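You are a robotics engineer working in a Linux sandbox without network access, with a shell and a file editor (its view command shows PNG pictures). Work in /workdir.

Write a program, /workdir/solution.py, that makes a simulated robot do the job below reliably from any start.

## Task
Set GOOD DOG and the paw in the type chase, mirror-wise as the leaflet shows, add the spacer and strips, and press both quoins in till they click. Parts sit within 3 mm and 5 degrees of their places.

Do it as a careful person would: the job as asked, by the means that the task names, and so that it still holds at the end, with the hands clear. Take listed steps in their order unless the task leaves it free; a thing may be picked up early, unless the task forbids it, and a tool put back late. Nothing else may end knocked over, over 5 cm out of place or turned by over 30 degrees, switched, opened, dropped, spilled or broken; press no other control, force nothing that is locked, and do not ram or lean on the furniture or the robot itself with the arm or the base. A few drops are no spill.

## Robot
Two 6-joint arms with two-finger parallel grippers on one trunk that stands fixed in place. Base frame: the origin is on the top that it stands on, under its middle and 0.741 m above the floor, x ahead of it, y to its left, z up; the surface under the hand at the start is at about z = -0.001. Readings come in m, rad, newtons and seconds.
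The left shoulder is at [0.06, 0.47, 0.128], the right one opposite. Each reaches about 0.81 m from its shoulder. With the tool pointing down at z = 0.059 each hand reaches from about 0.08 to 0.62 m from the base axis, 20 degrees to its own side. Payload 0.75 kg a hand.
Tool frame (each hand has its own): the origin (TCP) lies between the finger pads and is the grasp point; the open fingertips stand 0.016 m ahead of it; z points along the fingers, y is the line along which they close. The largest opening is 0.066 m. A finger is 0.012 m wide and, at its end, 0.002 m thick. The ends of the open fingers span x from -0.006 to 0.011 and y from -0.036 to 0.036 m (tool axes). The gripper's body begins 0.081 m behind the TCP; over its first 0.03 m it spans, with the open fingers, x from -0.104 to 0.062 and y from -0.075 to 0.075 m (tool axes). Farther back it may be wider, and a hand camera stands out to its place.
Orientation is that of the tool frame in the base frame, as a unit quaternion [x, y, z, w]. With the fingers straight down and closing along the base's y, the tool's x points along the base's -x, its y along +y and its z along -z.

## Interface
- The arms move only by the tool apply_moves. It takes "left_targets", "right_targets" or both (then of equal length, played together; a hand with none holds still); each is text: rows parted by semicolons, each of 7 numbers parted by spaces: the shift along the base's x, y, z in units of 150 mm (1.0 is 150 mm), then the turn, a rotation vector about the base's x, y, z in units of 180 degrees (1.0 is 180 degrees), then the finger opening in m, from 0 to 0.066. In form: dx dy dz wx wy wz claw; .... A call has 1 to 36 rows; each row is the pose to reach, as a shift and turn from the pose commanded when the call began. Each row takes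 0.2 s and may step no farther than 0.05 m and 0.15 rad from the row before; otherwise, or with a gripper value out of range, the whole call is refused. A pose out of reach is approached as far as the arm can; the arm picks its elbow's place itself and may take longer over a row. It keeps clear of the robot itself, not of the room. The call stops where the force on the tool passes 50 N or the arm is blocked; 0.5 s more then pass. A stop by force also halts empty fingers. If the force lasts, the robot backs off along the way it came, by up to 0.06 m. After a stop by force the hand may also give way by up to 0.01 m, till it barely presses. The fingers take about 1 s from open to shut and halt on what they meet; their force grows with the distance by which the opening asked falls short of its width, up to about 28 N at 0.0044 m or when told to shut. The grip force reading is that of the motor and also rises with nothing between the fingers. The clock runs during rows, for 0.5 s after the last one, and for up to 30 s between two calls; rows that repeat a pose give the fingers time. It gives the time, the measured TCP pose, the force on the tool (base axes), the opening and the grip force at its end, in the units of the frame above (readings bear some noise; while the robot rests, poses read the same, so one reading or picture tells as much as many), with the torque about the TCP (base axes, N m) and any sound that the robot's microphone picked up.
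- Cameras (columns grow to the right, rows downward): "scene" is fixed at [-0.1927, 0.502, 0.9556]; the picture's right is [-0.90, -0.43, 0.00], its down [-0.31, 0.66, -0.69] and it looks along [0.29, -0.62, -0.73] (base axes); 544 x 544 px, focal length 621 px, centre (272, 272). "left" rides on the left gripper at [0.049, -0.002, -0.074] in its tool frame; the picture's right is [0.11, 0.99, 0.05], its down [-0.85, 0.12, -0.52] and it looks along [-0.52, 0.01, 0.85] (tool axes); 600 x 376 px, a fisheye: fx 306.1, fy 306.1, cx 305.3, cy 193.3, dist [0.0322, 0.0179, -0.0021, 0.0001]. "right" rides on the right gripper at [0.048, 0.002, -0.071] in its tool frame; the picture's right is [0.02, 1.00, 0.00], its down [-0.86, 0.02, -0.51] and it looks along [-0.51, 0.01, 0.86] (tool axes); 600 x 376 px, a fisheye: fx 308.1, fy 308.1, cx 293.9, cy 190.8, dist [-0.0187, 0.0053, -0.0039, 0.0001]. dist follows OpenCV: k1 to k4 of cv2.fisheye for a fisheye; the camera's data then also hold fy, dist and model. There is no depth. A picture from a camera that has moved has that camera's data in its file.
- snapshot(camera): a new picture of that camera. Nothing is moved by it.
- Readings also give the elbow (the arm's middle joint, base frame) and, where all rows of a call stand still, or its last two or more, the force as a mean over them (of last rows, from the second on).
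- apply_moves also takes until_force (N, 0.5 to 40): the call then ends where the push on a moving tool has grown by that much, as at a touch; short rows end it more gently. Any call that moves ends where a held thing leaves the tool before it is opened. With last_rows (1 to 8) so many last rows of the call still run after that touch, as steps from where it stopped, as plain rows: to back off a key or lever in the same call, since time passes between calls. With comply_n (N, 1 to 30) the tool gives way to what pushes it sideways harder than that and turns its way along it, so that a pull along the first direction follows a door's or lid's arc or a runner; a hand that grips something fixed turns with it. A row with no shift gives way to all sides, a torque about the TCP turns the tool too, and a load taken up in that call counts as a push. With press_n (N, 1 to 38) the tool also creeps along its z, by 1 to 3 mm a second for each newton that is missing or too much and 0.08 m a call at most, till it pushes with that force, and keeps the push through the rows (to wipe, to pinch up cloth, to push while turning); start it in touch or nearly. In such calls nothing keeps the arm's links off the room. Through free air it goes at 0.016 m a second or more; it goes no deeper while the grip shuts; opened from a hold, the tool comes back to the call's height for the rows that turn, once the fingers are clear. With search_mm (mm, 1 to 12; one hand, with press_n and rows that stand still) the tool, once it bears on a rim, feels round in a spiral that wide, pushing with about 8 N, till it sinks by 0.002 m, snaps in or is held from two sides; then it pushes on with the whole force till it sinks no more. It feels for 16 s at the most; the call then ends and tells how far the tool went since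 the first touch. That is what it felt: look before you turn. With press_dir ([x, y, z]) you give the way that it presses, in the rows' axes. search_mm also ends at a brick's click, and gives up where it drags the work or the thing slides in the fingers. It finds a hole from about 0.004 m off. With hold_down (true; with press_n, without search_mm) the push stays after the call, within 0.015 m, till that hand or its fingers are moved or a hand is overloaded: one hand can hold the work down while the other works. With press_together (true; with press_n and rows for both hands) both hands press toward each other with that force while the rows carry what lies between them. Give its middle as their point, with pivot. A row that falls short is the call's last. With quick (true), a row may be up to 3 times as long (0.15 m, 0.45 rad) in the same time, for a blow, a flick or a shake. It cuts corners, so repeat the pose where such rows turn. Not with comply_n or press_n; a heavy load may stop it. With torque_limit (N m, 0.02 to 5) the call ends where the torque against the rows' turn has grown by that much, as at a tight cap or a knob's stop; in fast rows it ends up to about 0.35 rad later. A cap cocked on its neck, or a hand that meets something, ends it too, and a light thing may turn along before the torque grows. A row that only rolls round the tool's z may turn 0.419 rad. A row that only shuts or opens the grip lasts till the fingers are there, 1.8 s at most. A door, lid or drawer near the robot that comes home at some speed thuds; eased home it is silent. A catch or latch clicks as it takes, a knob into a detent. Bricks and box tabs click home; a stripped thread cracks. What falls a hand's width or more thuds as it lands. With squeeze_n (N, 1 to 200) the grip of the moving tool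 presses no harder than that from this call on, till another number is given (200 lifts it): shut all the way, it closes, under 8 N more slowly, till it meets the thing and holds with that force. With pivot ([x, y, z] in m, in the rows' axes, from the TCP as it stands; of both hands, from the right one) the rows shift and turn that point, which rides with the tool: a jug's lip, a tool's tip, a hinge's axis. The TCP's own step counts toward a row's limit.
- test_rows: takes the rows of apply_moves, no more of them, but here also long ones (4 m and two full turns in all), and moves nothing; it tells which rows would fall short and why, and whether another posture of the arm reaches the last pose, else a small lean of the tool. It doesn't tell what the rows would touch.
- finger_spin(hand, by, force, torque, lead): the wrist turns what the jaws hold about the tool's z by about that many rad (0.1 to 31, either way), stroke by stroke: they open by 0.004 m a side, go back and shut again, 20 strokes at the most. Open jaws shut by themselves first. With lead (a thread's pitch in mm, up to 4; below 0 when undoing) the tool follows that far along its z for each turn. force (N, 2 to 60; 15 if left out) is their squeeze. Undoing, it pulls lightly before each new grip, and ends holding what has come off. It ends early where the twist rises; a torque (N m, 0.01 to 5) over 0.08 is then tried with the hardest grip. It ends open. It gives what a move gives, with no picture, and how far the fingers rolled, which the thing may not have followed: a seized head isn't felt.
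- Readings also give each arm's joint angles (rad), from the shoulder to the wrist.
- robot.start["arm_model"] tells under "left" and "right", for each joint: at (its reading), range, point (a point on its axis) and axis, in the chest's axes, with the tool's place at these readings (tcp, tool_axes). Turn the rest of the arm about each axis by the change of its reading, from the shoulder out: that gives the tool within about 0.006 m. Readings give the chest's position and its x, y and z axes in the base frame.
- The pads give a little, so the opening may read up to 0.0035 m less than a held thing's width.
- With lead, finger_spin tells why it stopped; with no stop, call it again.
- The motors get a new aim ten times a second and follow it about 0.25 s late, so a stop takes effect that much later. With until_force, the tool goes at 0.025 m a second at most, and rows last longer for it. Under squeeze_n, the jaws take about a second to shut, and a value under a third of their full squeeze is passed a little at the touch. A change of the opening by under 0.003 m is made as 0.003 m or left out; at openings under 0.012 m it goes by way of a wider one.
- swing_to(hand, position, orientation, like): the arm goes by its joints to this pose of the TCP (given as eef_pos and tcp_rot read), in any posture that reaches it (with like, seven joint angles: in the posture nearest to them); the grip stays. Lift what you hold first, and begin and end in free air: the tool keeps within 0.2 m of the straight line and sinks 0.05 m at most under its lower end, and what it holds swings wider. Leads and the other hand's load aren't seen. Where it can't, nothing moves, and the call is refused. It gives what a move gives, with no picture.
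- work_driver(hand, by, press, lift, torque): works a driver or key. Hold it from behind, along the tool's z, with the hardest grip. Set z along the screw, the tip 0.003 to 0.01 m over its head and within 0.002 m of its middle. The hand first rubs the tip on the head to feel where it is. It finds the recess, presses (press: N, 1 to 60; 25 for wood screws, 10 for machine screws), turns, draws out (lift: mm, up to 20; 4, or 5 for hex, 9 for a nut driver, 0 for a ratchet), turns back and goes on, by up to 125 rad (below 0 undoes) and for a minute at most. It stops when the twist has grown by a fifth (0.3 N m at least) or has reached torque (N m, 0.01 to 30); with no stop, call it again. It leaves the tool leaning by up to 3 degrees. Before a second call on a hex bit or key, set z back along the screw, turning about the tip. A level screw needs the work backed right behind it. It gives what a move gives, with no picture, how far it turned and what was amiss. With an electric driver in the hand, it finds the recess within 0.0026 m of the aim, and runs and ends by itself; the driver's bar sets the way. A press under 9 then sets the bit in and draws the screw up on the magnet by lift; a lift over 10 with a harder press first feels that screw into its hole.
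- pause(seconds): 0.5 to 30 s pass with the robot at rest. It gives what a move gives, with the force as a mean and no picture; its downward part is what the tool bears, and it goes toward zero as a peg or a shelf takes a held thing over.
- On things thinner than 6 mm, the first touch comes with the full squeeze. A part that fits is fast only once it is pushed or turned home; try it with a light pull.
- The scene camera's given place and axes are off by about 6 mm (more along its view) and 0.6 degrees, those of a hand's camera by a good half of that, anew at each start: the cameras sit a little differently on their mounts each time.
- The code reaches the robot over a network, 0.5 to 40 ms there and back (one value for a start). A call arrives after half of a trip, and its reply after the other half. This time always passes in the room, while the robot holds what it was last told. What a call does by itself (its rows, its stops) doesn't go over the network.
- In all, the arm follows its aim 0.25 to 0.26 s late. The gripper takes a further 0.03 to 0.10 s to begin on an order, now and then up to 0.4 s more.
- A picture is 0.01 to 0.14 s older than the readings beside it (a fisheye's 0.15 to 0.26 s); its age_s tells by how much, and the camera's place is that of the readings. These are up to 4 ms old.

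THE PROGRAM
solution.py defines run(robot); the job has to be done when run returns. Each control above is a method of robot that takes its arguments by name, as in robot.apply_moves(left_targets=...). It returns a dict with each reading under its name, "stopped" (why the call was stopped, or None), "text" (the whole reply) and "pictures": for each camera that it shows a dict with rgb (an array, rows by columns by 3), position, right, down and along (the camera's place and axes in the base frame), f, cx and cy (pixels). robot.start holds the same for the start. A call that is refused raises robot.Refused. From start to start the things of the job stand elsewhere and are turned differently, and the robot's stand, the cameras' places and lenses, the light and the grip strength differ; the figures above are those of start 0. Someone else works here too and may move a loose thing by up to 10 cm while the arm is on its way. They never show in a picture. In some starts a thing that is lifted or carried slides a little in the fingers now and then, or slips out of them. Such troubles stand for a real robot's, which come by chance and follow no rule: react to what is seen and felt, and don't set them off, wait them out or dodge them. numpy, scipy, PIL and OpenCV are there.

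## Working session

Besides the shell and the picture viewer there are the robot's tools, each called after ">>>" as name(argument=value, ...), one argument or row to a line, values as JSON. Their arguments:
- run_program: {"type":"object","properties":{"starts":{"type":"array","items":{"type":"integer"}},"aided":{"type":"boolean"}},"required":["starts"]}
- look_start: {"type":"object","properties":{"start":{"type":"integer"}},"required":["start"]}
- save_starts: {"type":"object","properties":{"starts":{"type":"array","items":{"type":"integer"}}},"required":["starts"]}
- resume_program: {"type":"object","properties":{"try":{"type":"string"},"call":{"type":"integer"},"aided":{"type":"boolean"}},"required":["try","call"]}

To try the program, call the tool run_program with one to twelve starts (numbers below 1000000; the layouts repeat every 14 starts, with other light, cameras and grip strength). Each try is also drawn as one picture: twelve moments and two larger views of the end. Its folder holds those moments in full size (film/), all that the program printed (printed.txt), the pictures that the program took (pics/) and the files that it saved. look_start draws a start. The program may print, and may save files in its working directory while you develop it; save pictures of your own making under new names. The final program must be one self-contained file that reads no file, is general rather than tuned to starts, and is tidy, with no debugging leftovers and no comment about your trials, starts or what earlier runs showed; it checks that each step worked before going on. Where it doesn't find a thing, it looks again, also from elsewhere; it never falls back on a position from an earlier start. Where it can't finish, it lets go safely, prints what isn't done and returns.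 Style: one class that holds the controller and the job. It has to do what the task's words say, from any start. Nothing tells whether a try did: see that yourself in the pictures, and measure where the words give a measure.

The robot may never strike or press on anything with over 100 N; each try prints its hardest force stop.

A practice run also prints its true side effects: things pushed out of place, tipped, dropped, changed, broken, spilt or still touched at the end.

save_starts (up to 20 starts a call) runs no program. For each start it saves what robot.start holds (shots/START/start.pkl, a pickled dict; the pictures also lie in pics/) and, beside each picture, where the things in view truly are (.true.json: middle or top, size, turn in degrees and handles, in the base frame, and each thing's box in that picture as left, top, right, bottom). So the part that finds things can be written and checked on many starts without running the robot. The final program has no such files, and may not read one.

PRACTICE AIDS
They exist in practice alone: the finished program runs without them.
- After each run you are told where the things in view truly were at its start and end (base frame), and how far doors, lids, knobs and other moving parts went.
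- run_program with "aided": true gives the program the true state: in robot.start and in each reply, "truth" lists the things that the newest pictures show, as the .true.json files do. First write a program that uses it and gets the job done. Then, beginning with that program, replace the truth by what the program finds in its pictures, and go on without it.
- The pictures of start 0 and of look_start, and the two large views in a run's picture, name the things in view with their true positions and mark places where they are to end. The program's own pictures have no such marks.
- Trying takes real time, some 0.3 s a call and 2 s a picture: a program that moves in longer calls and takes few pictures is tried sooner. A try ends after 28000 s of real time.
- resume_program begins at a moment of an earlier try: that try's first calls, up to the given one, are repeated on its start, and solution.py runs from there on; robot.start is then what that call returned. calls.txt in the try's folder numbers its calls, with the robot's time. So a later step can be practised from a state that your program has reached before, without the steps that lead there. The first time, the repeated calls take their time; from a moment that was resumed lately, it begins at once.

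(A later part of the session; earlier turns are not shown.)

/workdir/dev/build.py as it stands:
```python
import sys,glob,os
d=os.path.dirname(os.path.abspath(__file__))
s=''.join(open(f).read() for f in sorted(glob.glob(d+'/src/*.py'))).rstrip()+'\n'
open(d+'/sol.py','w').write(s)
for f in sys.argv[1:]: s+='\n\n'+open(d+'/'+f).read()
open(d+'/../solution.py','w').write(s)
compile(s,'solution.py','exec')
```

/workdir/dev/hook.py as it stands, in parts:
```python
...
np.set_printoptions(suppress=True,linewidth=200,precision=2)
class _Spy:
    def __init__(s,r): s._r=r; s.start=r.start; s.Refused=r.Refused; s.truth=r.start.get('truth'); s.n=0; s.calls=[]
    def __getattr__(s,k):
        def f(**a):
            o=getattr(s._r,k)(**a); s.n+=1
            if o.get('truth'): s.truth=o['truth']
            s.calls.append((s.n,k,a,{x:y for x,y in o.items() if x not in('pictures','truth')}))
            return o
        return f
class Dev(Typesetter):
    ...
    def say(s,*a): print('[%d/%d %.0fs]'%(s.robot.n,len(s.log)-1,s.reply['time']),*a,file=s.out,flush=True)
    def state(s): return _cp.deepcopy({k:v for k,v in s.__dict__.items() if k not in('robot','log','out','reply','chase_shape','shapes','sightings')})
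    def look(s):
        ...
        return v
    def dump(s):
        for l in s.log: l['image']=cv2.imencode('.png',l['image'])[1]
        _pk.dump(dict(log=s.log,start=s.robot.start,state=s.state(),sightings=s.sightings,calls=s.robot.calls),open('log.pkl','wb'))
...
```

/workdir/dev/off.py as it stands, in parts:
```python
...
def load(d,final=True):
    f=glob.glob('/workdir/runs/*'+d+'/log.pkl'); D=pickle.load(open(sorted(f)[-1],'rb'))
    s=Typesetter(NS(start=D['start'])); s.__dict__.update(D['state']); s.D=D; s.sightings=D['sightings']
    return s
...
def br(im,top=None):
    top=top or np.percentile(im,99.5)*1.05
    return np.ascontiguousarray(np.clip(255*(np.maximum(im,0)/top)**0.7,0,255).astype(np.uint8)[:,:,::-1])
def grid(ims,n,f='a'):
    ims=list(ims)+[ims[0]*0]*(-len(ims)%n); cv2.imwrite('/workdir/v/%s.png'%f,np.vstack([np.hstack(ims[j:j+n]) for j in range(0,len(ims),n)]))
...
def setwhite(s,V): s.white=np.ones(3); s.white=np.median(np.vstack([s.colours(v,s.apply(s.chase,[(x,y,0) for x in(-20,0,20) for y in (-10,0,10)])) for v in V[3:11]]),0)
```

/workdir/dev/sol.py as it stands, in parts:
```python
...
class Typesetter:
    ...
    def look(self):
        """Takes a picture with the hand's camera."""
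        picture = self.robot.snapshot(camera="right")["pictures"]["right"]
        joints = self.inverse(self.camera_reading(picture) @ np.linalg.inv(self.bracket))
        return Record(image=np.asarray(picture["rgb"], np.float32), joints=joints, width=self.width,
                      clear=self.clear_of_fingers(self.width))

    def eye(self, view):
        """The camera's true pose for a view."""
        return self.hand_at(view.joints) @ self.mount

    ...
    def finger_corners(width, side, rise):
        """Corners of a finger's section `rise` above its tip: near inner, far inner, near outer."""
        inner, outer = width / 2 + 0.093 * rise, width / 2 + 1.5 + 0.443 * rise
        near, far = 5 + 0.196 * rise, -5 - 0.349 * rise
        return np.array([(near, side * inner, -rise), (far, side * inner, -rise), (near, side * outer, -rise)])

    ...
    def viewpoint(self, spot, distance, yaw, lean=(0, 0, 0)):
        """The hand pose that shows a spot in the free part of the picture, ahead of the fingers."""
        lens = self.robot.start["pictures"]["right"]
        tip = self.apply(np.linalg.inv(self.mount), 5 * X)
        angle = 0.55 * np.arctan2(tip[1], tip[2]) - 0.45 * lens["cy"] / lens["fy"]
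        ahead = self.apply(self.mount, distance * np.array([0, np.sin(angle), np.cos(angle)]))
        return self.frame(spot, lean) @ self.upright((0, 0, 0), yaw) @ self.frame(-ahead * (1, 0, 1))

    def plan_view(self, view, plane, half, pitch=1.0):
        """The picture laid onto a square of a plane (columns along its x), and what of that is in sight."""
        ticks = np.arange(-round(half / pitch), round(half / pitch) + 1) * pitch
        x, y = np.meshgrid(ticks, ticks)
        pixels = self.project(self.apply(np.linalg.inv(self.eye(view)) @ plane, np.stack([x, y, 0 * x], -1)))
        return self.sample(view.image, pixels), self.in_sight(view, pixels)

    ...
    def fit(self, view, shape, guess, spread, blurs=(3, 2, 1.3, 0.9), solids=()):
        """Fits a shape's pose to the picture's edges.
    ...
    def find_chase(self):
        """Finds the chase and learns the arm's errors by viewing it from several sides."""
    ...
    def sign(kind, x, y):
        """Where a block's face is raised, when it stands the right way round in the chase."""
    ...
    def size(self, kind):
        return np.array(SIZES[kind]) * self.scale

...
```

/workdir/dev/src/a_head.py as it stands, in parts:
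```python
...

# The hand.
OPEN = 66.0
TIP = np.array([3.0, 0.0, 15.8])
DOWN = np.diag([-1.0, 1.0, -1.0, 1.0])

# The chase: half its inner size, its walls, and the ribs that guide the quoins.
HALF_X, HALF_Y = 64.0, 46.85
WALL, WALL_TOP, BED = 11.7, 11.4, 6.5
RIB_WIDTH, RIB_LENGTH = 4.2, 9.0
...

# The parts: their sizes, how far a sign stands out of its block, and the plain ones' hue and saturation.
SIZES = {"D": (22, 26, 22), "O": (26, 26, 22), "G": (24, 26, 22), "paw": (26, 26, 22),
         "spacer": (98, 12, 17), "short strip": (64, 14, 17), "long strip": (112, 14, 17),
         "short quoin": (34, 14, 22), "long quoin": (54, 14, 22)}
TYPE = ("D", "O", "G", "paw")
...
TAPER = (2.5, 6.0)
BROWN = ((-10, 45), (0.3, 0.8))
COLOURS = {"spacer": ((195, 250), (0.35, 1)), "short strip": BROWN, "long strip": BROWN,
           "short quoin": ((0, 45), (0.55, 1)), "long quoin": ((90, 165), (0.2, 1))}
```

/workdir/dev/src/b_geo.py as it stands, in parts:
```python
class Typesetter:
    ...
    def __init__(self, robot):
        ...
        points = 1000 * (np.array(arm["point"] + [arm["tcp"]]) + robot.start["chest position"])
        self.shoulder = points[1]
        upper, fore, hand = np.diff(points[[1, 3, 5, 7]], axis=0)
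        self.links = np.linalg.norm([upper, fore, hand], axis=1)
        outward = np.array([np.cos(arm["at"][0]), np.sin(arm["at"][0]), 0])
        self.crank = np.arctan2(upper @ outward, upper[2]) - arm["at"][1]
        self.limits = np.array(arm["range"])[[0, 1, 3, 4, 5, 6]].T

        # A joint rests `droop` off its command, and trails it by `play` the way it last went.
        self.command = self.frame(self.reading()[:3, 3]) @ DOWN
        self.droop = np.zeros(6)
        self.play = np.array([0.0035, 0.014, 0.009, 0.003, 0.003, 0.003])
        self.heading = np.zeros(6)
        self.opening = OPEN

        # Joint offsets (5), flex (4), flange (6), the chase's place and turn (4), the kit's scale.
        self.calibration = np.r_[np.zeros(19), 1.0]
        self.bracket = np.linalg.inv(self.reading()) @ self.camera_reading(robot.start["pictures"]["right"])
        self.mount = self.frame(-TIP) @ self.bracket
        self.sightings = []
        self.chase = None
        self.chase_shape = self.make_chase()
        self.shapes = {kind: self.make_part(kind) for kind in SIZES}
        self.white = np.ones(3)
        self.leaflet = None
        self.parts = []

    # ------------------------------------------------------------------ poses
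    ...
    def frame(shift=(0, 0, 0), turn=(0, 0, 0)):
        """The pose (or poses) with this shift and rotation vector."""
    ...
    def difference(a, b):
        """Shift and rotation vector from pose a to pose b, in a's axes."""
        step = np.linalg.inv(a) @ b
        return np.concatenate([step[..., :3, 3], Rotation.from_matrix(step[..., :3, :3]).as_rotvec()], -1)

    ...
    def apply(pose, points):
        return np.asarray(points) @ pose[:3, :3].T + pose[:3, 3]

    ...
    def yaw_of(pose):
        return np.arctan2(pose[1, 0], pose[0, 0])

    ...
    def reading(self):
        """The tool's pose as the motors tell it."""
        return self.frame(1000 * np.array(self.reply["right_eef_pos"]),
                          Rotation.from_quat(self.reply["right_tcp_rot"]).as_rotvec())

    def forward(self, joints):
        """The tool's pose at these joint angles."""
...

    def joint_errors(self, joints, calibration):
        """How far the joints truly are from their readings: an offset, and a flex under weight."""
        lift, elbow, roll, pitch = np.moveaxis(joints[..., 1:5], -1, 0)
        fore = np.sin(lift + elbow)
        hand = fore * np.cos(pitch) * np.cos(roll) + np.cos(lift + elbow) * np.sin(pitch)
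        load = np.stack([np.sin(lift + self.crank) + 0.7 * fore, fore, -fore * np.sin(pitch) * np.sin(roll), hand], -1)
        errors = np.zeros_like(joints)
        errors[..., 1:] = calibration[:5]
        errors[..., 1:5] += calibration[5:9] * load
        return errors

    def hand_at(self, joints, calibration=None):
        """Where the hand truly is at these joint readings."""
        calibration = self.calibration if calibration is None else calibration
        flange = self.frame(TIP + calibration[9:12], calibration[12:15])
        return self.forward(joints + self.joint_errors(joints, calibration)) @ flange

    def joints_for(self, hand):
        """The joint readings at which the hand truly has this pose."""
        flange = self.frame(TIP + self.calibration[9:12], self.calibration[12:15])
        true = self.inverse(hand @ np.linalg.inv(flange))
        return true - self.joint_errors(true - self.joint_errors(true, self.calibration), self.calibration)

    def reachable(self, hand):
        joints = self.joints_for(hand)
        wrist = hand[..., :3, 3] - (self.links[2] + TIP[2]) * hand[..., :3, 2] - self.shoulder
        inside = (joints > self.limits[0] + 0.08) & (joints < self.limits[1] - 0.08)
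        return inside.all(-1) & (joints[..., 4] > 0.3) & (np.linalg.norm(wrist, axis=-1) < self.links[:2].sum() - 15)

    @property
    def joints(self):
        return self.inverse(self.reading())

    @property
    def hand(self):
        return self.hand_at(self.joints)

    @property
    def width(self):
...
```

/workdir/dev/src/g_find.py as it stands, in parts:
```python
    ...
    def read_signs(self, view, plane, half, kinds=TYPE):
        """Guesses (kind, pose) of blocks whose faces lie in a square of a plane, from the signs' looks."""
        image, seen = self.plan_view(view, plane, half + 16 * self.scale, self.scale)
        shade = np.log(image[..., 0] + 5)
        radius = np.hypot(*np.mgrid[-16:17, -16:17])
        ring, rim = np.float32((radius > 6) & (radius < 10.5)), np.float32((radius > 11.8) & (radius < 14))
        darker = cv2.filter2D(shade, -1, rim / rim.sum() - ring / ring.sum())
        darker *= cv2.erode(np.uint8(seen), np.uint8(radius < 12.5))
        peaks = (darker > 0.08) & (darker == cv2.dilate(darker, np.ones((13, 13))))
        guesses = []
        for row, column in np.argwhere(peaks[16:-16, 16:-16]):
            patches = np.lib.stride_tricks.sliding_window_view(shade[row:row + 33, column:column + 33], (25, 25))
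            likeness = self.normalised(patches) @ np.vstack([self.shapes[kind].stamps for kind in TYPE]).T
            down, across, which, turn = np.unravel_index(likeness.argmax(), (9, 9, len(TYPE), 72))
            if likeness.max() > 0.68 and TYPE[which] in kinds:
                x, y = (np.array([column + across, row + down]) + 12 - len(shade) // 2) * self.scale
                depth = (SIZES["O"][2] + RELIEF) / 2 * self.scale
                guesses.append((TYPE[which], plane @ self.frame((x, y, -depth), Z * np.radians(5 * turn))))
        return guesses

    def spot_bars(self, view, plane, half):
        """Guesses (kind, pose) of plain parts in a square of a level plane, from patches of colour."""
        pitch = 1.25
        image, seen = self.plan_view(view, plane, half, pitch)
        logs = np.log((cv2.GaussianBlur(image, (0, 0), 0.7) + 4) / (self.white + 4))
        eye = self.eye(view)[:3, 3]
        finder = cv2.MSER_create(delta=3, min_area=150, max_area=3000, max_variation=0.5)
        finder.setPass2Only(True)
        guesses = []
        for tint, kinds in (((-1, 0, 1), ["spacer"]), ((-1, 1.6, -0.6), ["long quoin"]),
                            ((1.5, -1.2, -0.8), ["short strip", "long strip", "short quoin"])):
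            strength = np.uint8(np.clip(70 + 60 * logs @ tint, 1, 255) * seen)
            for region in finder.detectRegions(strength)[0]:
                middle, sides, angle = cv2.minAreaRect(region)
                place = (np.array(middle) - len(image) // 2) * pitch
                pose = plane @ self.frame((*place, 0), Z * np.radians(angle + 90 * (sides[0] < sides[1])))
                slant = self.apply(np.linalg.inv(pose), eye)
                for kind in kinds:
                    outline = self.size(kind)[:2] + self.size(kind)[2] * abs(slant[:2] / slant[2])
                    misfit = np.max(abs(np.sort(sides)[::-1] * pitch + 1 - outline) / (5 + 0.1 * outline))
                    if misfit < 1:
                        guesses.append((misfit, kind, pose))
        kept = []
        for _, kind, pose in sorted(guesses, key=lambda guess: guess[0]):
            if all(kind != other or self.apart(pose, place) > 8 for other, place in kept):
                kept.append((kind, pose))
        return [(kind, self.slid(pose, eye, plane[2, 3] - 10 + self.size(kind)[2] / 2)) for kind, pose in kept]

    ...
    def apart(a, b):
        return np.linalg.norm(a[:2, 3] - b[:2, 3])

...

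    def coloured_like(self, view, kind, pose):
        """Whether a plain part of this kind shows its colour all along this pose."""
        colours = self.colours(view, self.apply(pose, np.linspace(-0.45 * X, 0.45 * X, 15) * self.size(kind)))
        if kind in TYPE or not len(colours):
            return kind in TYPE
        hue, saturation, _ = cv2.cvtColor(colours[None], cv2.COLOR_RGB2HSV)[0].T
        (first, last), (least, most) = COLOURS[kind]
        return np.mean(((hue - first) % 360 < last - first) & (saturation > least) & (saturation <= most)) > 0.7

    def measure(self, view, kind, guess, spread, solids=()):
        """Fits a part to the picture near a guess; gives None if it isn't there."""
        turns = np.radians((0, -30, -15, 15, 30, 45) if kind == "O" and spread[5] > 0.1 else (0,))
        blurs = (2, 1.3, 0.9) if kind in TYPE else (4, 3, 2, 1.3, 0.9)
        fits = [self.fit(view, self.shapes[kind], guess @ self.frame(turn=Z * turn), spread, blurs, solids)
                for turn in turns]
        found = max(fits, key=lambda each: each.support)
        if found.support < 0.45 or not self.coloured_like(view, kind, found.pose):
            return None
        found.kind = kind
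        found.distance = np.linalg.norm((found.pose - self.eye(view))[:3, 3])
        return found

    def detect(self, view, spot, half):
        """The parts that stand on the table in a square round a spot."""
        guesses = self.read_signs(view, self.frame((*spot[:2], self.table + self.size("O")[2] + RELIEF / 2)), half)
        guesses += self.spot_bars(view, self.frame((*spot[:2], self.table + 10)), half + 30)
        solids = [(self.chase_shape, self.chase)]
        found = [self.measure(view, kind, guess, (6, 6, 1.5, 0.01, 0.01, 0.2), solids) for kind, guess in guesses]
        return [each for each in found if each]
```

```bash
cd /workdir/dev; python3 - <<'E'
p='src/b_geo.py'; s=open(p).read()
s=s.replace('''        # A joint rests `droop` off its command, and trails it by `play` the way it last went.
        self.command = self.frame(self.reading()[:3, 3]) @ DOWN
        self.droop = np.zeros(6)
        self.play = np.array([0.0035, 0.014, 0.009, 0.003, 0.003, 0.003])
''','''        # What the arm was last told, how far each joint rests off that, and the way it last went.
        self.command = self.frame(self.forward(self.joints - SAG * self.load(self.joints))[:3, 3]) @ DOWN
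        self.droop = np.zeros(6)
''')
a=s.index("    def joint_errors"); b=s.index("    def hand_at")
s=s[:a]+'''    def load(self, joints):
        """How much of the arm's weight bears on each joint."""
        lift, elbow, roll, pitch = np.moveaxis(joints[..., 1:5], -1, 0)
        fore = np.sin(lift + elbow)
        hand = fore * np.cos(pitch) * np.cos(roll) + np.cos(lift + elbow) * np.sin(pitch)
        twist = -fore * np.sin(pitch) * np.sin(roll)
        return np.stack([0 * lift, np.sin(lift + self.crank) + 0.7 * fore, fore, twist, hand, 0 * lift], -1)

    def joint_errors(self, joints, calibration):
        """How far the joints truly are from their readings: an offset, and a flex under weight."""
        return np.r_[0, calibration[:5]] + np.r_[0, calibration[5:9], 0] * self.load(joints)

'''+s[b:]
a=s.index("    def reachable"); b=s.index("    @property\n    def joints")
s=s[:a]+'''    def clearance(self, hand):
        """How far the arm keeps from the room and from itself at hand poses; far below 0 if out of reach.

        The elbow and the hand stay inside the robot's own flank, as a wall may stand close beside it.
        """
        joints = self.joints_for(hand)
        wrist = hand[..., :3, 3] - (self.links[2] + TIP[2]) * hand[..., :3, 2] - self.shoulder
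        inside = ((joints > self.limits[0] + 0.08) & (joints < self.limits[1] - 0.08)).all(-1)
        inside &= (joints[..., 2] > 0.25) & (joints[..., 4] > 0.3)
        inside &= np.linalg.norm(wrist, axis=-1) < self.links[:2].sum() - 15
        elbow = self.links[0] * np.sin(joints[..., 1] + self.crank) * np.sin(joints[..., 0])
        body = hand[..., None, :3, 3] + HULL @ np.swapaxes(hand[..., :3, :3], -1, -2)
        gaps = [body[..., 2] - self.table - 5, body[..., 1] - self.shoulder[1] + FLANK,
                np.linalg.norm((body - self.shoulder)[..., :2], axis=-1) - 65,
                np.linalg.norm(body[..., :2], axis=-1) - 40]
        if self.leaflet is not None:
            gaps.append((self.leaflet[:3, 3] - body) @ self.leaflet[:3, 0])
        return np.where(inside, np.minimum(np.min(gaps, axis=(0, -1)), elbow + FLANK - 50), -200)

'''+s[b:]
s=s.replace("        self.parts = []\n","        self.loose = []\n        self.slots = []\n")
open(p,'w').write(s)
p='src/a_head.py'; s=open(p).read()
s=s.replace('''# The hand.
''','''# The arm: how far its joints sag under weight and trail by friction, and how far its flank stands out.
SAG = np.array([0, 0.013, 0.009, 0.01, 0, 0])
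PLAY = np.array([0.0035, 0.014, 0.009, 0.003, 0.003, 0.003])
FLANK = 80.0

# The hand, and points round its body.
''')
s=s.replace('''1.0])

# The chase: half''','''1.0])
HULL = np.array([(x, side * y, -97) for x, y in ((-104, 35), (-40, 75), (40, 75), (72, 30)) for side in (-1, 0, 1)])

# The chase: half''')
s=s.rstrip()+'''

# The forme in the leaflet's order: each part's middle from the chase's top left corner, and its turn.
FORME = (("D", 11, -13, 0), ("O", 35, -13, 0), ("O", 61, -13, 0), ("G", 86, -13, 0), ("spacer", 49, -32, 0),
         ("paw", 13, -51, 0), ("G", 38, -51, 0), ("O", 63, -51, 0), ("D", 87, -51, 0),
         ("short strip", 105, -32, -90), ("long strip", 56, -71, 0),
         ("short quoin", 120.5, -32.55, -90), ("long quoin", 52.2, -86.2, 0))


'''
open(p,'w').write(s)
E
cat > src/c_move.py <<'E'
    # ------------------------------------------------------------------ moving

    def line(self, start, goal, step):
        """Hand poses from start (left out) to goal, at most `step` apart and slowing down at the end."""
        turn = goal[:3, :3] @ start[:3, :3].T
        swing = np.arctan2(turn[1, 0] - turn[0, 1], turn[0, 0] + turn[1, 1])
        change = self.joints_for(goal) - self.joints_for(start)
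        swing += 2 * np.pi * round((change[0] - change[5] - swing) / (2 * np.pi))
        lean = (Rotation.from_rotvec(-swing * Z) * Rotation.from_matrix(turn)).as_rotvec()
        shift = goal[:3, 3] - start[:3, 3]
        count = int(max(np.linalg.norm(shift) / step, np.hypot(swing, np.linalg.norm(lean)) / 0.11)) + 1
        share = np.r_[1:count, count - 0.45, count - 0.12, count][:, None] / count
        poses = self.frame(turn=share * swing * Z) @ self.frame(turn=share * lean) @ start
        poses[:, :3, 3] = start[:3, 3] + share * shift
        return poses

    def path(self, goals, step):
        return np.vstack([self.line(a, b, step) for a, b in zip((self.hand, *goals), goals)])

    def send(self, commands, **options):
        """Plays tool commands; tells whether they ran to their end."""
        for begin in range(0, len(commands), 24):
            rows = []
            for command in commands[begin:begin + 24]:
                turn = Rotation.from_matrix(command[:3, :3] @ self.command[:3, :3].T).as_rotvec()
                row = *(command[:3, 3] - self.command[:3, 3]) / 150, *turn / np.pi, self.opening / 1000
                rows.append(" ".join(f"{value:.7f}" for value in row))
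            self.reply = self.robot.apply_moves(right_targets=";".join(rows), **options)
            self.command = command
            if self.reply["stopped"] or "out of reach" in self.reply["text"]:
                self.command, self.heading = self.reading(), np.zeros(6)
                return False
        return True

    def move(self, *goals, step=25.0, free=True):
        """Moves the hand straight through the goals, making up for sag and friction.

        Where the move ends in free air, it learns how far the joints rest off their aims.
        """
        aims = self.joints_for(self.path(goals, step))
        before, commands = self.joints, [self.command]
        for aim in aims:
            moving = abs(aim - before) > 0.0006
            self.heading = np.where(moving, np.sign(aim - before), self.heading)
            before = np.where(moving, aim, before)
            command = self.forward(aim - SAG * self.load(aim) - self.droop + PLAY * self.heading)
            stride = self.difference(commands[-1], command)
            pieces = int(max(np.linalg.norm(stride[:3]) / 48, np.linalg.norm(stride[3:]) / 0.125)) + 1
            share = np.arange(1, pieces + 1)[:, None] / pieces
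            commands += list(commands[-1] @ self.frame(share * stride[:3], share * stride[3:]))
        done = self.send(commands[1:] + commands[-1:])
        if done and free:
            self.droop = np.clip(self.droop + 0.6 * np.clip(self.joints - aims[-1], -0.01, 0.01), -0.03, 0.03)
        return done

    def settle(self, goal, within=0.8):
        """Moves to a goal close by, and corrects the hand's place till it is there."""
        for _ in range(4):
            self.move(goal, step=8)
            if np.linalg.norm((self.hand - goal)[:3, 3] * [1, 1, 0.7]) < within:
                break

    def travel(self, goal, step=25.0, height=None):
        """Goes to a goal with the fingertips at a safe height; by the middle of the table if need be."""
        ends = [self.hand, goal]
        height = self.table + 50 if height is None else height
        lifted = [self.raised(pose, max(0, height - pose[2, 3])) for pose in ends]
        middle = self.shoulder * (1, 1, 0) + (190, 270, min(pose[2, 3] for pose in lifted))
        hubs = [self.frame(middle, Z * (0.96 - self.joints_for(pose)[0])) @ self.frame(-pose[:3, 3]) @ pose
                for pose in ends]
        first = lifted[:1] if height > ends[0][2, 3] + 3 else []
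        last = [lifted[1], goal] if height > goal[2, 3] + 3 else [goal]
        routes = [first + between + last for between in ([], hubs[:1], hubs[1:], hubs)]
        enough = min(5, self.clearance(np.array(ends)).min() - 2)
        route = max(routes, key=lambda goals: min(enough, self.clearance(self.path(goals, step)).min()))
        return self.move(*route, step=step)

    def grip(self, opening):
        self.opening = float(np.clip(opening, 0, OPEN))
        self.send([self.command] * 3)

    def raised(self, pose, by):
        return self.frame(by * Z) @ pose

    def upright(self, place, yaw):
        """The hand pointing down at a place, its camera looking along yaw."""
        return self.frame(place, Z * yaw) @ DOWN

    def park_left_arm(self):
        """Takes the idle hand to its own side if it hangs over the work."""
        for _ in range(3):
            place = np.array(self.reply["left_eef_pos"])
            if place[1] > 0.35:
                return
            shifts = np.linspace(0 * place, (0.33, 0.42, 0.33) - place, 21)[1:] / 0.15
            rows = [f"{x:.5f} {y:.5f} {z:.5f} 0 0 0 {OPEN / 1000}" for x, y, z in shifts]
            self.reply = self.robot.apply_moves(left_targets=";".join(rows))
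        raise RuntimeError("the left hand could not be moved out of the way")

E
cat > src/h_survey.py <<'E'

    def survey(self, views):
        """Learns from the views of the chase what is white, where the leaflet stands and what lies near."""
        bed = self.apply(self.chase, [(x, y, 0) for x, y in product((-30, 0, 30), (-15, 0, 15))])
        self.white = np.median(np.vstack([self.colours(view, bed) for view in views]), axis=0)
        plane = self.frame((self.chase[0, 3] + 240, self.chase[1, 3] - 30, self.table))
        images, seen = map(np.array, zip(*(self.plan_view(view, plane, 160, 2) for view in views)))
        logs = np.log((images + 4) / (self.white + 4))
        known = seen.any(0)
        warmth = ((logs[..., 0] - logs[..., 2]) * seen).sum(0)[known] / seen.sum(0)[known]
        y, x = 2.0 * np.argwhere(known).T - 160
        paper = np.where(warmth < 0.5 * np.median(warmth[x < -135]), 1.0, -0.6)
        lines = []
        for yaw in np.radians(np.arange(-20, 21)):
            ahead = x * np.cos(yaw) + y * np.sin(yaw)
            order = np.argsort(-ahead)
            gain = np.cumsum(paper[order])
            lines.append((gain.max(), yaw, ahead[order[gain.argmax()]]))
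        _, yaw, ahead = max(lines)
        self.leaflet = plane @ self.frame(turn=Z * yaw) @ self.frame(ahead * X, LEAFLET_LEAN * Y)
        for view in views:
            self.observe(view, self.eye(view)[:3, 3], 200)

    def observe(self, view, spot, half):
        """Brings the list of loose parts up to date with what a view shows in a square round a spot."""
        found = self.detect(view, spot, half)
        for part in found:
            twins = [each for each in self.loose if self.apart(each.pose, part.pose) < 12]
            if all(part.distance < each.distance + 20 or part.support > each.support for each in twins):
                self.forget(*twins)
                self.loose.append(part)
        return found

    def forget(self, *parts):
        self.loose = [each for each in self.loose if all(each is not part for part in parts)]

    def look_at(self, spot, distance, yaw=0.3):
        """Takes a picture of a spot from a distance, as near to straight above and along yaw as may be."""
        outward = (spot - self.shoulder) * (1, 1, 0)
        axis = np.cross(Z, outward) / np.linalg.norm(outward)
        ways = list(product(np.radians(np.arange(-180, 180, 20)), np.arange(-6, 7) / 10))
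        poses = np.array([self.viewpoint(spot, distance, yaw + turn, lean * axis) for turn, lean in ways])
        costs = np.abs(ways) @ (1, 5) + np.maximum(0, 10 - self.clearance(poses))
        if costs.min() < 25:
            self.travel(poses[costs.argmin()])
        return self.look()

    def search(self, wanted, near):
        """Looks over the table, from a spot outward and then once more from other sides, for kinds of parts."""
        for distance, yaw, shift in ((290, 0.3, 0), (220, 1.6, 50)):
            spots = [np.array((x, y + shift, self.table)) for x, y in SEARCH_SPOTS]
            spot = np.array((*near[:2], self.table))
            while True:
                kinds = [part.kind for part in self.loose]
                if all(kinds.count(kind) >= wanted.count(kind) for kind in wanted):
                    return True
                if spot is None:
                    break
                self.observe(self.look_at(spot, distance, yaw), spot, 200)
                spots.sort(key=lambda each: np.linalg.norm(each - spot) + np.linalg.norm(each - near))
                spot = spots.pop(0) if spots else None
        return False
E
python3 - <<'E'
p='/workdir/dev/src/g_find.py'; s=open(p).read()
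a=s.index("    def coloured_like"); b=s.index("    def measure")
s=s[:a]+'''    def coloured_like(self, view, kind, pose):
        """Whether the top of a part of this kind shows its colour at this pose."""
        x, y = np.mgrid[-0.42:0.43:0.07, -0.3:0.31:0.15].reshape(2, -1)
        points = np.stack([x, y * (1.45 if kind in TYPE else 1), 0 * x + 0.5], -1) * SIZES[kind]
        if kind in TYPE:
            near = [self.sign(kind, *(points + 1.5 * way).T[:2]) for way in (X, Y, -X, -Y)]
            points = points[~np.any(near, axis=0)]
        colours = self.colours(view, self.apply(pose, points * self.scale))
        if not len(colours):
            return False
        hue, saturation, _ = cv2.cvtColor(colours[None], cv2.COLOR_RGB2HSV)[0].T
        (first, last), (least, most) = COLOURS[kind]
        return np.mean(((hue - first) % 360 < last - first) & (saturation > least) & (saturation <= most)) > 0.6

'''+s[b:]
a=s.index("        solids = [(self.chase_shape")
s=s[:a]+'''        solids = [(self.chase_shape, self.chase)]
        found = [self.measure(view, kind, guess, (6, 6, 3, 0.01, 0.01, 0.2), solids)
                 for kind, guess in guesses if self.on_table(guess[:3, 3])]
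        found = [each for each in found if each and each.support > 0.62]
        return [each for each in found if not any(
            other.support * other.count > each.support * each.count
            and self.room(each.pose[None, :3, 3], [(self.shapes[other.kind], other.pose)]) < 4 for other in found)]

    def on_table(self, place):
        """Whether a place lies within reach, outside the chase and before the leaflet."""
        inside = abs(self.apply(np.linalg.inv(self.chase), place)[:2]) / self.scale < (HALF_X + WALL, HALF_Y + WALL)
        before = (self.leaflet[:3, 3] - place) @ self.leaflet[:3, 0] > 5
        return before and not inside.all() and np.linalg.norm((place - self.shoulder)[:2]) < 720

    def room(self, points, solids):
        """How far sideways the nearest of the points (last axis but one) is from solids that reach up to it."""
        least = np.full(points.shape[:-1], 99.0)
        for shape, pose in solids:
            for box in shape.boxes * self.scale:
                corners = self.apply(pose, list(product(*box.T)))
                middle, sides, angle = cv2.minAreaRect(np.float32(corners[:, :2]))
                axes = self.frame(turn=Z * np.radians(angle))[:2, :2]
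                beyond = abs((points[..., :2] - middle) @ axes) - np.divide(sides, 2)
                low = points[..., 2] < corners[:, 2].max() + 1
                least = np.where(low, np.minimum(least, np.maximum(beyond[..., 0], beyond[..., 1])), least)
        return least.min(-1)
'''
open(p,'w').write(s)
p='/workdir/dev/src/a_head.py'; s=open(p).read()
s=s.replace('''BROWN = ((-10, 45), (0.3, 0.8))
COLOURS = {"spacer"''','''TAN, BROWN = ((10, 65), (0.15, 0.7)), ((-10, 45), (0.3, 0.8))
COLOURS = {"D": TAN, "O": TAN, "G": TAN, "paw": ((-30, 32), (0.3, 1)),
           "spacer"''')
s=s.replace("and the plain ones' hue and saturation.","the quoins' taper, hue and saturation.")
s=s.rstrip()+'''

# The table: the spots from which it is searched, and how far the leaflet leans back.
SEARCH_SPOTS = (*product((110, 220, 330, 440), (-390, -210, -30)), (20, -220), (220, 100))
LEAFLET_LEAN = np.radians(27)


'''
open(p,'w').write(s)
E
python3 build.py; cat > t2.py <<'E'
from off import *
from multiprocessing import Pool
TT=pickle.load(open('truth.pkl','rb'))
def one(d):
    cv2.setNumThreads(1)
    s=load(d); s.loose=[]; V=[view(s,i) for i in range(len(s.D['log']))]; g,T=TT[d]
    t0=time.time(); s.survey(V[:11]); n=len(s.loose)
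    for v in V[11:]: s.observe(v,s.eye(v)[:3,3],200)
    L=[t for v in V for t in v.truth if t['name']=='leaflet'][0]
    G=s.frame(s.shoulder,Z*g)@s.frame(-s.shoulder); P=G@s.frame(np.array(L['centre'])*1000,Z*np.radians(L['yaw']+90))
    lf=s.frame(s.leaflet[:3,3],Z*s.yaw_of(s.leaflet)); e=s.difference(lf,P)
    near=max(s.apply(np.linalg.inv(lf)@p,np.array(list(product((-.5,.5),repeat=3)))*s.size(k))[:,0].max() for k,p in T)
    return '%s %.0fs n=%d leaf %.0f/%.0f h%.0f yaw %.1f near %.0f'%(d[9:],time.time()-t0,n,e[0],L['size'][1]*500,L['size'][2]*1000,np.degrees(e[5]),near),'missing',[k for k,p in T if not any(q.kind==k and s.apart(p,q.pose)<9 for q in s.loose)],'false',[(q.kind,'%.2f'%q.support,int(q.pose[0,3]),int(q.pose[1,3])) for q in s.loose if not any(q.kind==k and s.apart(p,q.pose)<9 for k,p in T)],'quoin',['%.2f'%q.support for q in s.loose if 'quoin' in q.kind and any(q.kind==k and s.apart(p,q.pose)<9 for k,p in T)]
if __name__=='__main__':
    for r in Pool(2).map(one,names): print(*r)
E
export OMP_NUM_THREADS=1 OPENBLAS_NUM_THREADS=1; python3 t2.py
```

```text
0 3s n=11 leaf 92/96 h265 yaw 0.0 near -59 missing ['long quoin'] false [('short quoin', '0.76', 364, 76), ('short strip', '0.88', 378, 19), ('short quoin', '0.65', 215, 192), ('short quoin', '0.95', 184, -247)] quoin ['0.80']
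4 4s n=12 leaf 90/92 h254 yaw -0.5 near -29 missing ['D'] false [('short quoin', '0.71', 427, -117), ('short strip', '0.92', 424, -103), ('long quoin', '0.67', 195, 164), ('short quoin', '0.67', 243, 163), ('short quoin', '0.80', 415, -42), ('short quoin', '0.76', 321, -312), ('long strip', '0.72', 310, -240), ('short strip', '0.76', 369, -132)] quoin ['0.73', '0.96']
2 4s n=7 leaf 116/94 h258 yaw -14.9 near 79 missing ['spacer', 'long strip'] false [] quoin ['0.89', '0.89']
3 4s n=10 leaf 85/90 h248 yaw 0.1 near -53 missing [] false [('short strip', '0.74', 443, -21)] quoin ['0.81', '0.83']
7 4s n=10 leaf 92/95 h261 yaw -0.3 near -56 missing ['D'] false [('short strip', '0.75', 392, -76), ('short strip', '0.84', 417, -40)] quoin ['0.71', '0.80']
9 4s n=12 leaf 127/96 h263 yaw -0.6 near -47 missing [] false [('short strip', '0.75', 405, 68)] quoin ['0.79', '0.75']
101 3s n=10 leaf 87/90 h248 yaw 0.2 near -52 missing [] false [('short strip', '0.62', 440, -33)] quoin ['0.85', '0.89']
109 4s n=10 leaf 90/92 h254 yaw 0.7 near -26 missing ['D'] false [('short strip', '0.86', 453, 35), ('O', '0.88', 128, -116)] quoin ['0.91', '0.83']
111 3s n=10 leaf 87/90 h249 yaw -0.5 near -37 missing [] false [] quoin ['0.80', '0.91']
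114 4s n=9 leaf 120/94 h258 yaw -14.8 near 82 missing ['spacer', 'long strip'] false [('D', '0.63', 338, -92), ('short strip', '0.64', 378, -272)] quoin ['0.87', '0.77']
116 4s n=11 leaf 91/92 h254 yaw -0.5 near -29 missing ['D'] false [('short strip', '0.92', 425, -103), ('long strip', '0.87', 366, -189)] quoin ['0.73', '0.96']
123 3s n=9 leaf 91/92 h254 yaw 0.7 near -25 missing [] false [('short strip', '0.84', 453, 34)] quoin ['0.82', '0.86']
131 4s n=13 leaf 93/92 h253 yaw 0.3 near -17 missing ['D'] false [('short quoin', '0.89', 429, 7), ('short quoin', '0.70', 244, -285), ('short quoin', '0.67', 253, 168), ('short quoin', '0.85', 219, -307), ('short strip', '0.86', 424, 23)] quoin ['0.81', '0.84']
136 3s n=13 leaf 104/96 h263 yaw 0.1 near -35 missing ['long quoin'] false [('D', '0.64', 326, -118), ('D', '0.63', 314, -274), ('short strip', '0.78', 432, -55), ('short quoin', '0.64', 384, -379)] quoin ['0.83']
```

```bash
cd /workdir/dev; cat > t3.py <<'E'
from off import *
ims=[]
for d in ['009_start2','009_start9','009_start136','009_start131']:
    s=load(d); V=[view(s,i) for i in range(11)]; setwhite(s,V)
    plane = s.frame((s.chase[0, 3] + 240, s.chase[1, 3] - 30, s.table))
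    images, seen = map(np.array, zip(*(s.plan_view(view, plane, 160, 2) for view in V)))
    logs = np.log((images + 4) / (s.white + 4)); n=seen.sum(0)+1e-6
    w=((logs[..., 0] - logs[..., 2]) * seen).sum(0)/n
    ims+=[br((images*seen[...,None]).sum(0)/n[...,None]),cv2.cvtColor(np.uint8(np.clip(60+w*300,0,255)),cv2.COLOR_GRAY2BGR)]
grid([cv2.resize(i,None,fx=1.6,fy=1.6) for i in ims],4)
E
python3 t3.py
```

```text
(no output)
```

View /workdir/v/a.png

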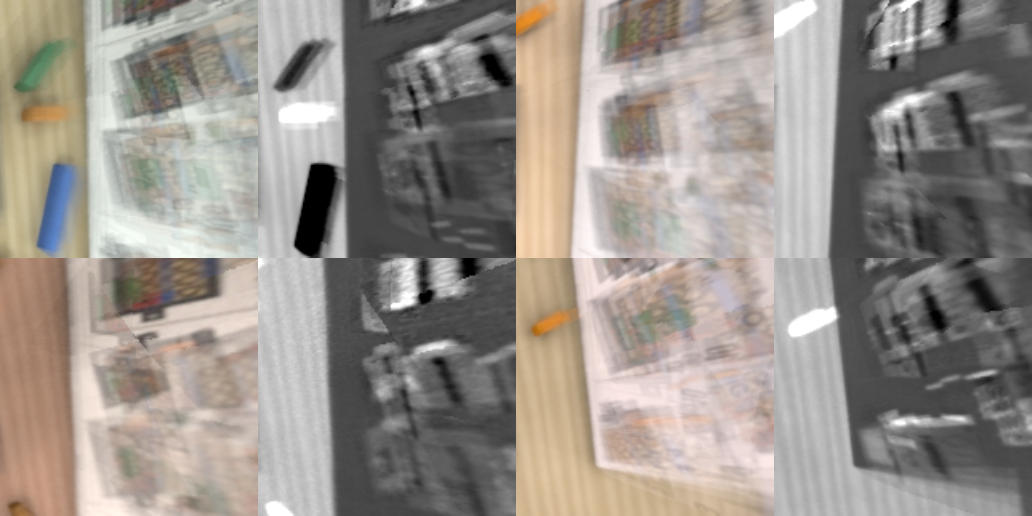

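```bash
cd /workdir/dev; python3 - <<'E'
p='src/h_survey.py'; s=open(p).read()
s=s.replace("warmth = ((logs[..., 0] - logs[..., 2]) * seen)","tint = (np.ptp(logs, axis=-1) * seen)").replace("np.where(warmth < 0.5 * np.median(warmth[x < -135]), 1.0, -0.6)","np.where(tint < 0.6 * np.median(tint[x < -135]), 1.0, -0.6)")
open(p,'w').write(s)
p='src/g_find.py'; s=open(p).read()
s=s.replace('''        guesses = []
        for tint, kinds''','''        inner = cv2.erode(np.uint8(seen), np.ones((5, 5), np.uint8), borderValue=0)
        guesses = []
        for tint, kinds''')
s=s.replace('''                middle, sides, angle = cv2.minAreaRect(region)
''','''                if not inner[region[:, 1], region[:, 0]].all():
                    continue
                middle, sides, angle = cv2.minAreaRect(region)
''')
s=s.replace("if each and each.support > 0.62]","if each and each.support > 0.65 and each.share > 0.6]")
open(p,'w').write(s)
E
python3 build.py; export OMP_NUM_THREADS=1 OPENBLAS_NUM_THREADS=1; python3 t2.py
```

```text
0 3s n=8 leaf 93/96 h265 yaw 0.0 near -58 missing ['long quoin'] false [] quoin ['0.83']
4 4s n=10 leaf 90/92 h254 yaw -0.5 near -29 missing ['D'] false [('short quoin', '0.67', 243, 163), ('long strip', '0.72', 310, -240)] quoin ['0.73', '0.96']
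2 3s n=9 leaf 91/94 h258 yaw 0.1 near -23 missing [] false [] quoin ['0.77', '0.89']
3 3s n=8 leaf 85/90 h248 yaw 0.1 near -53 missing [] false [] quoin ['0.81', '0.83']
7 3s n=9 leaf 92/95 h261 yaw -0.3 near -56 missing ['D', 'long quoin'] false [] quoin ['0.71']
9 3s n=10 leaf 127/96 h263 yaw -0.6 near -47 missing [] false [] quoin ['0.79', '0.75']
101 3s n=7 leaf 87/90 h248 yaw 0.2 near -51 missing [] false [] quoin ['0.85', '0.89']
109 3s n=8 leaf 91/92 h254 yaw 0.7 near -26 missing ['D'] false [('O', '0.88', 128, -116)] quoin ['0.84', '0.91']
111 3s n=10 leaf 88/90 h249 yaw -0.5 near -36 missing [] false [] quoin ['0.71', '0.91']
114 4s n=9 leaf 93/94 h258 yaw 0.2 near -21 missing [] false [] quoin ['0.87', '0.77']
116 4s n=10 leaf 92/92 h254 yaw -0.5 near -28 missing ['D'] false [] quoin ['0.73', '0.96']
123 3s n=7 leaf 91/92 h254 yaw 0.7 near -25 missing ['spacer'] false [] quoin ['0.73', '0.82']
131 3s n=8 leaf 94/92 h253 yaw 0.3 near -16 missing ['D', 'long quoin'] false [('short quoin', '0.67', 253, 168)] quoin ['0.84']
136 3s n=10 leaf 105/96 h263 yaw 0.1 near -35 missing ['long quoin'] false [] quoin ['0.78']
```

```bash
cd /workdir/dev; cat > src/i_plan.py <<'E'

    # ------------------------------------------------------------------ planning a hold

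    def finger_points(self, width):
        """Points all over the ends of both fingers, in the hand's frame."""
        points = []
        for side, rise in product((-1, 1), range(0, 31, 2)):
            near, far, outer = self.finger_corners(width, side, rise)
            points += [near + a * (far - near) + b * (outer - near) for a, b in product((0, 0.5, 1), (0, 1))]
        return np.array(points)

    def girth(self, kind, grasp):
        """A part's width between the fingers; a grasp is the hand's pose in the part's frame."""
        return self.size(kind)[abs(grasp[:3, 1]).argmax()]

    def grasps(self, kind):
        """The ways to hold a part, and how awkward each is. A strip is held at its end, where the chase has room."""
        length, _, height = self.size(kind)
        if kind in TYPE:
            ways = product((0, 90, 180, 270), [0], [8.5])
        elif "quoin" in kind:
            ways = product((90, 270), [0], [7])
        elif "strip" in kind:
            ways = product((0, 180), [length / 2 - 6], [7])
        else:
            ways = product((0, 180), (0, 0.2 * length, 0.4 * length), [8])
        grasps, costs = [], []
        for (yaw, along, depth), tilt in product(ways, np.radians(np.arange(-42, 43, 6))):
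            place = along, 0, height / 2 - depth + 3 * abs(np.sin(tilt))
            grasps.append(self.frame(place, Z * np.radians(yaw)) @ self.frame(turn=Y * tilt) @ DOWN)
            costs.append(2 * abs(tilt) + 5 * tilt ** 2 + along / 30)
        return np.array(grasps), np.array(costs)

    def forme(self, chase=np.eye(4), but=None):
        """The chase and what is set in it, as solids."""
        parts = [(self.shapes[slot.kind], chase @ slot.seen) for slot in self.slots
                 if slot.seen is not None and slot is not but]
        return [(self.chase_shape, chase), *parts]

    def landing(self, slot, grasp):
        """The pose in the chase nearest to a slot at which a part and the fingers have room, and that room."""
        if "quoin" in slot.kind:
            return slot.pose, MARGIN
        fingers = self.apply(grasp, self.finger_points(self.girth(slot.kind, grasp) + 1))
        outline = self.shapes[slot.kind].edges[:, 0] * self.scale
        points = self.apply(slot.pose, np.vstack([fingers, outline[outline[:, 2] < outline[:, 2].min() + 1]]))
        shifts = np.array(list(product(np.arange(2.5, 16), -np.r_[2.5:14, 16:29:2], [0])))
        room = np.minimum(self.room(points[points[:, 2] < 27] + shifts[:, None], self.forme(but=slot)), MARGIN)
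        best = np.argmax(room - 0.03 * abs(shifts).sum(1))
        return self.frame(shifts[best]) @ slot.pose, room[best]

    def plan_hold(self, part, slot):
        """Chooses a grasp that suits both where a part lies and where it has to go."""
        grasps, costs = self.grasps(part.kind)
        others = [(self.shapes[each.kind], each.pose) for each in self.loose if each is not part]
        others = [solid for solid in others + self.forme(self.chase, slot) if self.apart(solid[1], part.pose) < 190]
        options = []
        for turn, spare in product(self.likenesses(part.kind), (14, 8)):
            hands = part.pose @ turn @ grasps
            openings = [min(self.girth(part.kind, grasp) + spare, OPEN) for grasp in grasps]
            fingers = {opening: self.finger_points(opening) for opening in set(openings)}
            room = self.room(np.array([self.apply(hand, fingers[each]) for hand, each in zip(hands, openings)]), others)
            clear = np.min([self.clearance(each) for each in (hands, self.raised(hands, 40), self.backed(hands))], 0)
            total = costs + 8 / spare + 0.3 * np.maximum(0, 10 - clear) + 1.5 * np.maximum(0, 3 - room)
            options += [Record(cost=cost, pose=part.pose @ turn, grasp=grasp, opening=opening)
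                        for cost, grasp, opening in zip(total, grasps, openings)]
        best = Record(cost=np.inf)
        for option in sorted(options, key=lambda each: each.cost)[:40]:
            if option.cost < best.cost:
                pose, room = self.landing(slot, option.grasp)
                hands = np.array([self.hand, option.pose @ option.grasp, self.chase @ pose @ option.grasp])
                option.cost += 3 * (MARGIN - room) + 0.3 * max(0, 10 - self.clearance(hands[2]))
                option.cost += abs(np.diff(self.joints_for(hands)[:, 5])) @ (0.3, 0.15)
                best = min(best, option, key=lambda each: each.cost)
        return best

    def likenesses(self, kind):
        """The turns that leave a part's look as it is."""
        count = 1 if kind in ("D", "G", "paw") else 2
        return self.frame(turn=np.outer(np.arange(count) * np.pi, Z))

    def backed(self, hand, by=40):
        """The hand drawn back along its fingers."""
        return hand @ self.frame(-by * Z)
E
cat > src/j_job.py <<'E'

    # ------------------------------------------------------------------ fetching a part

    def choose(self, kind, near):
        """A loose part of this kind: of those that look most like it, the nearest to a spot."""
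        if not self.search([kind], near):
            raise RuntimeError(f"no {kind} was found on the table")
        needed = sum(slot.kind == kind and slot.seen is None for slot in self.slots)
        best = sorted((part for part in self.loose if part.kind == kind), key=lambda part: -part.support)[:needed]
        return min(best, key=lambda part: np.linalg.norm(part.pose[:3, 3] - near))

    def approach(self, slot):
        """Brings the open hand over a part for the slot, looking again till the part is where it aims."""
        near, fresh = self.chase[:3, 3], None
        for _ in range(10):
            part = fresh or self.choose(slot.kind, near)
            hold = self.plan_hold(part, slot)
            above = self.backed(hold.pose @ hold.grasp)
            off = self.difference(self.hand, above)
            if fresh and np.linalg.norm(off[:3]) < 12 and np.linalg.norm(off[3:]) < 0.15:
                return part, hold
            self.opening = OPEN
            self.travel(above)
            near, view = part.pose[:3, 3], self.look()
            self.forget(part)
            found = [each for each in self.observe(view, near, 90) if self.apart(each.pose, part.pose) < 15]
            guess = next((each.pose for each in found if each.kind == part.kind), part.pose)
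            fresh = self.measure(view, part.kind, guess, (6, 6, 3, 0.01, 0.01, 0.1), self.forme(self.chase))
            if fresh and fresh.support > 0.6:
                self.forget(*found)
                self.loose.append(fresh)
            else:
                fresh = None
        raise RuntimeError(f"the {slot.kind} could not be made out from close by")

    def pick(self, slot):
        """Takes up a part for the slot; gives the grasp, or None if the fingers hold nothing."""
        part, hold = self.approach(slot)
        hand = hold.pose @ hold.grasp
        self.opening = hold.opening
        self.settle(self.backed(hand, 13), 1.2)
        self.settle(hand)
        self.grip(0)
        grasp = np.linalg.inv(hold.pose) @ self.hand
        grasp = grasp @ self.frame(np.linalg.inv(grasp)[1, 3] * Y)
        if self.holding(slot.kind, grasp):
            self.move(self.raised(hand, CARRY), step=12)
        if self.holding(slot.kind, grasp):
            self.forget(part)
            return grasp
        self.let_go(hold.opening)
        return None

    def holding(self, kind, grasp):
        return -5 < self.width - self.girth(kind, grasp) < 3

    def let_go(self, opening):
        self.grip(opening)
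        self.move(self.backed(self.hand, 25), step=8)

    # ------------------------------------------------------------------ setting a part

    def chase_in(self, view, solids=()):
        """The chase's pose as this view shows it."""
        spread = (1.5, 1.5, 1.0, 0.003, 0.003, 0.01)
        found = self.fit(view, self.chase_shape, self.chase, spread, solids=[*self.forme(self.chase)[1:], *solids])
        return found.pose if found.support > 0.4 else self.chase

    def lay(self, slot, grasp):
        """Carries the held part to the chase and sets it down by its slot; gives its pose there, or None."""
        pose, _ = self.landing(slot, grasp)
        over = self.raised(self.chase @ pose @ grasp, CARRY - BED)
        self.travel(over, step=20, height=over[2, 3] - 5)
        if not self.holding(slot.kind, grasp):
            return None
        view = self.look()
        held = self.fit(view, self.shapes[slot.kind], self.hand @ np.linalg.inv(grasp), (3, 3, 2, 0.04, 0.04, 0.05),
                        (6, 4, 3, 2, 1.3, 0.9))
        grasp = np.linalg.inv(held.pose) @ self.hand
        chase = self.chase_in(view, [(self.shapes[slot.kind], held.pose)])
        pose, _ = self.landing(slot, grasp)
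        hand = chase @ pose @ grasp
        self.settle(self.raised(hand, 26))
        self.move(self.raised(hand, 13), step=5)
        self.move(hand, step=5, free=False)
        self.let_go(self.girth(slot.kind, grasp) + 4)
        return pose

    def push(self, slot, pose, way):
        """Pushes a part along one of the chase's axes till it lies tight, with one finger of the leaning hand."""
        behind = pose[:3, 3] * (1, 1, 0) - way * (abs(way @ slot.pose[:3, :3]) @ self.size(slot.kind) / 2 + 4)
        leaning = (self.frame(turn=0.36 * np.cross(way, Z)) @ self.upright((0, 0, 0), np.arctan2(way[0], -way[1]))
                   @ self.frame(-OPEN / 2 * Y))
        for height in (7, WALL_TOP * self.scale + 2):
            start = self.frame(behind + height * Z) @ leaning
            if self.room(self.apply(start, self.finger_points(OPEN)), self.forme(but=slot)) > 2:
                break
        gap = (slot.pose - pose)[:3, 3] @ way
        self.opening = OPEN
        self.travel(self.chase @ self.raised(start, 29 - height), height=self.table + 47)
        self.settle(self.chase @ self.raised(start, 25 - height), 1.2)
        self.settle(self.chase @ start)
        self.move(self.chase @ self.frame((gap + 6) * way) @ start, step=3, free=False)
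        back = self.chase @ self.frame(gap * way) @ start
        self.move(back, self.raised(back, 30 - height), step=10)
        return self.frame(gap * way) @ pose

    def inspect(self, slot, pose):
        view = self.look_at(self.apply(self.chase, pose[:3, 3] * 0.5), 170, np.pi / 2)
        chase = self.chase_in(view, [(self.shapes[slot.kind], self.chase @ pose)])
        found = self.measure(view, slot.kind, chase @ pose, (3, 3, 1, 0.01, 0.01, 0.05), self.forme(chase, slot))
        slot.seen = found and np.linalg.inv(chase) @ found.pose

    def fill(self, slot):
        for _ in range(5):
            grasp = self.pick(slot)
            pose = None if grasp is None else self.lay(slot, grasp)
            if pose is None:
                continue
            if "quoin" not in slot.kind:
                ways = sorted((-X, Y), key=lambda way: (slot.pose - pose)[:3, 3] @ way)
                for way in ways + ways[:"strip" in slot.kind]:
                    pose = self.push(slot, pose, way)
            self.inspect(slot, pose)
            if slot.seen is not None:
                return
        raise RuntimeError(f"the {slot.kind} could not be set")

    def prepare(self):
        self.park_left_arm()
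        self.survey(self.find_chase())
        for kind, x, y, turn in FORME:
            place = np.array([x - HALF_X, y + HALF_Y, SIZES[kind][2] / 2]) * self.scale
            self.slots.append(Record(kind=kind, pose=self.frame(place, Z * np.radians(turn)), seen=None))
        self.search([slot.kind for slot in self.slots], np.array((200, -300, self.table)))
E
python3 - <<'E'
p='/workdir/dev/src/a_head.py'; s=open(p).read()
s=s.rstrip()+'''

# How high parts are carried, and the room left round one as it is set down.
CARRY, MARGIN = 38.0, 2.5


'''
open(p,'w').write(s)
p='/workdir/dev/hook.py'; s=open(p).read()
s=s.replace("'shapes','sightings')","'shapes','sightings','miss')")
s=s.replace("    def dump(s):",'''    def move(s,*g,**k):
        r=super().move(*g,**k); by=_sys._getframe(1).f_code.co_name
        if by in('settle','travel'): by=_sys._getframe(2).f_code.co_name+'.'+by
        s.say(' mv',by,(s.hand-g[-1])[:3,3].round(1),'w%.1f'%s.width,'' if r else 'FAILED'); return r
    def send(s,c,**k):
        r=super().send(c,**k)
        ex=[l for l in s.reply['text'].split('\\n') if not l.startswith(('time','left','right_','chest','right joints','stops so','hardest'))]
        if ex: s.say('TEXT',ex)
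        return r
    def measure(s,v,kind,g,*a,**k):
        r=super().measure(v,kind,g,*a,**k); by=_sys._getframe(1).f_code.co_name
        if by not in('<listcomp>','detect'): s.say('meas',by,kind,r and ('%.2f/%.2f'%(r.support,r.share),_d(s.difference(g,r.pose))))
        return r
    def plan_hold(s,p,slot):
        r=super().plan_hold(p,slot); h=r.pose@r.grasp
        s.say('plan',p.kind,p.pose[:3,3].round(),'cost %.1f tilt %.0f yaw %.0f clear %.0f'%(r.cost,np.degrees(np.arccos(min(1,-h[2,2]))),np.degrees(s.yaw_of(h@DOWN)),s.clearance(h))); return r
    def fill(s,slot):
        s.say('FILL',slot.kind); super().fill(slot); s.say('SET',slot.kind,_d(s.difference(slot.pose,slot.seen)))
    def dump(s):''')
s=s.replace("class _Spy:","def _d(e): return ' '.join('%.1f'%x for x in np.r_[e[:3],np.degrees(e[3:])])\nclass _Spy:")
open(p,'w').write(s)
E
cat > x2.py <<'E'
def main(s):
    s.prepare()
    s.say(round(s.scale,4),s.calibration[15:19],[(p.kind,round(p.support,2)) for p in s.loose])
    for slot in s.slots: s.fill(slot)
E
python3 build.py hook.py x2.py
```

```text
(no output)
```

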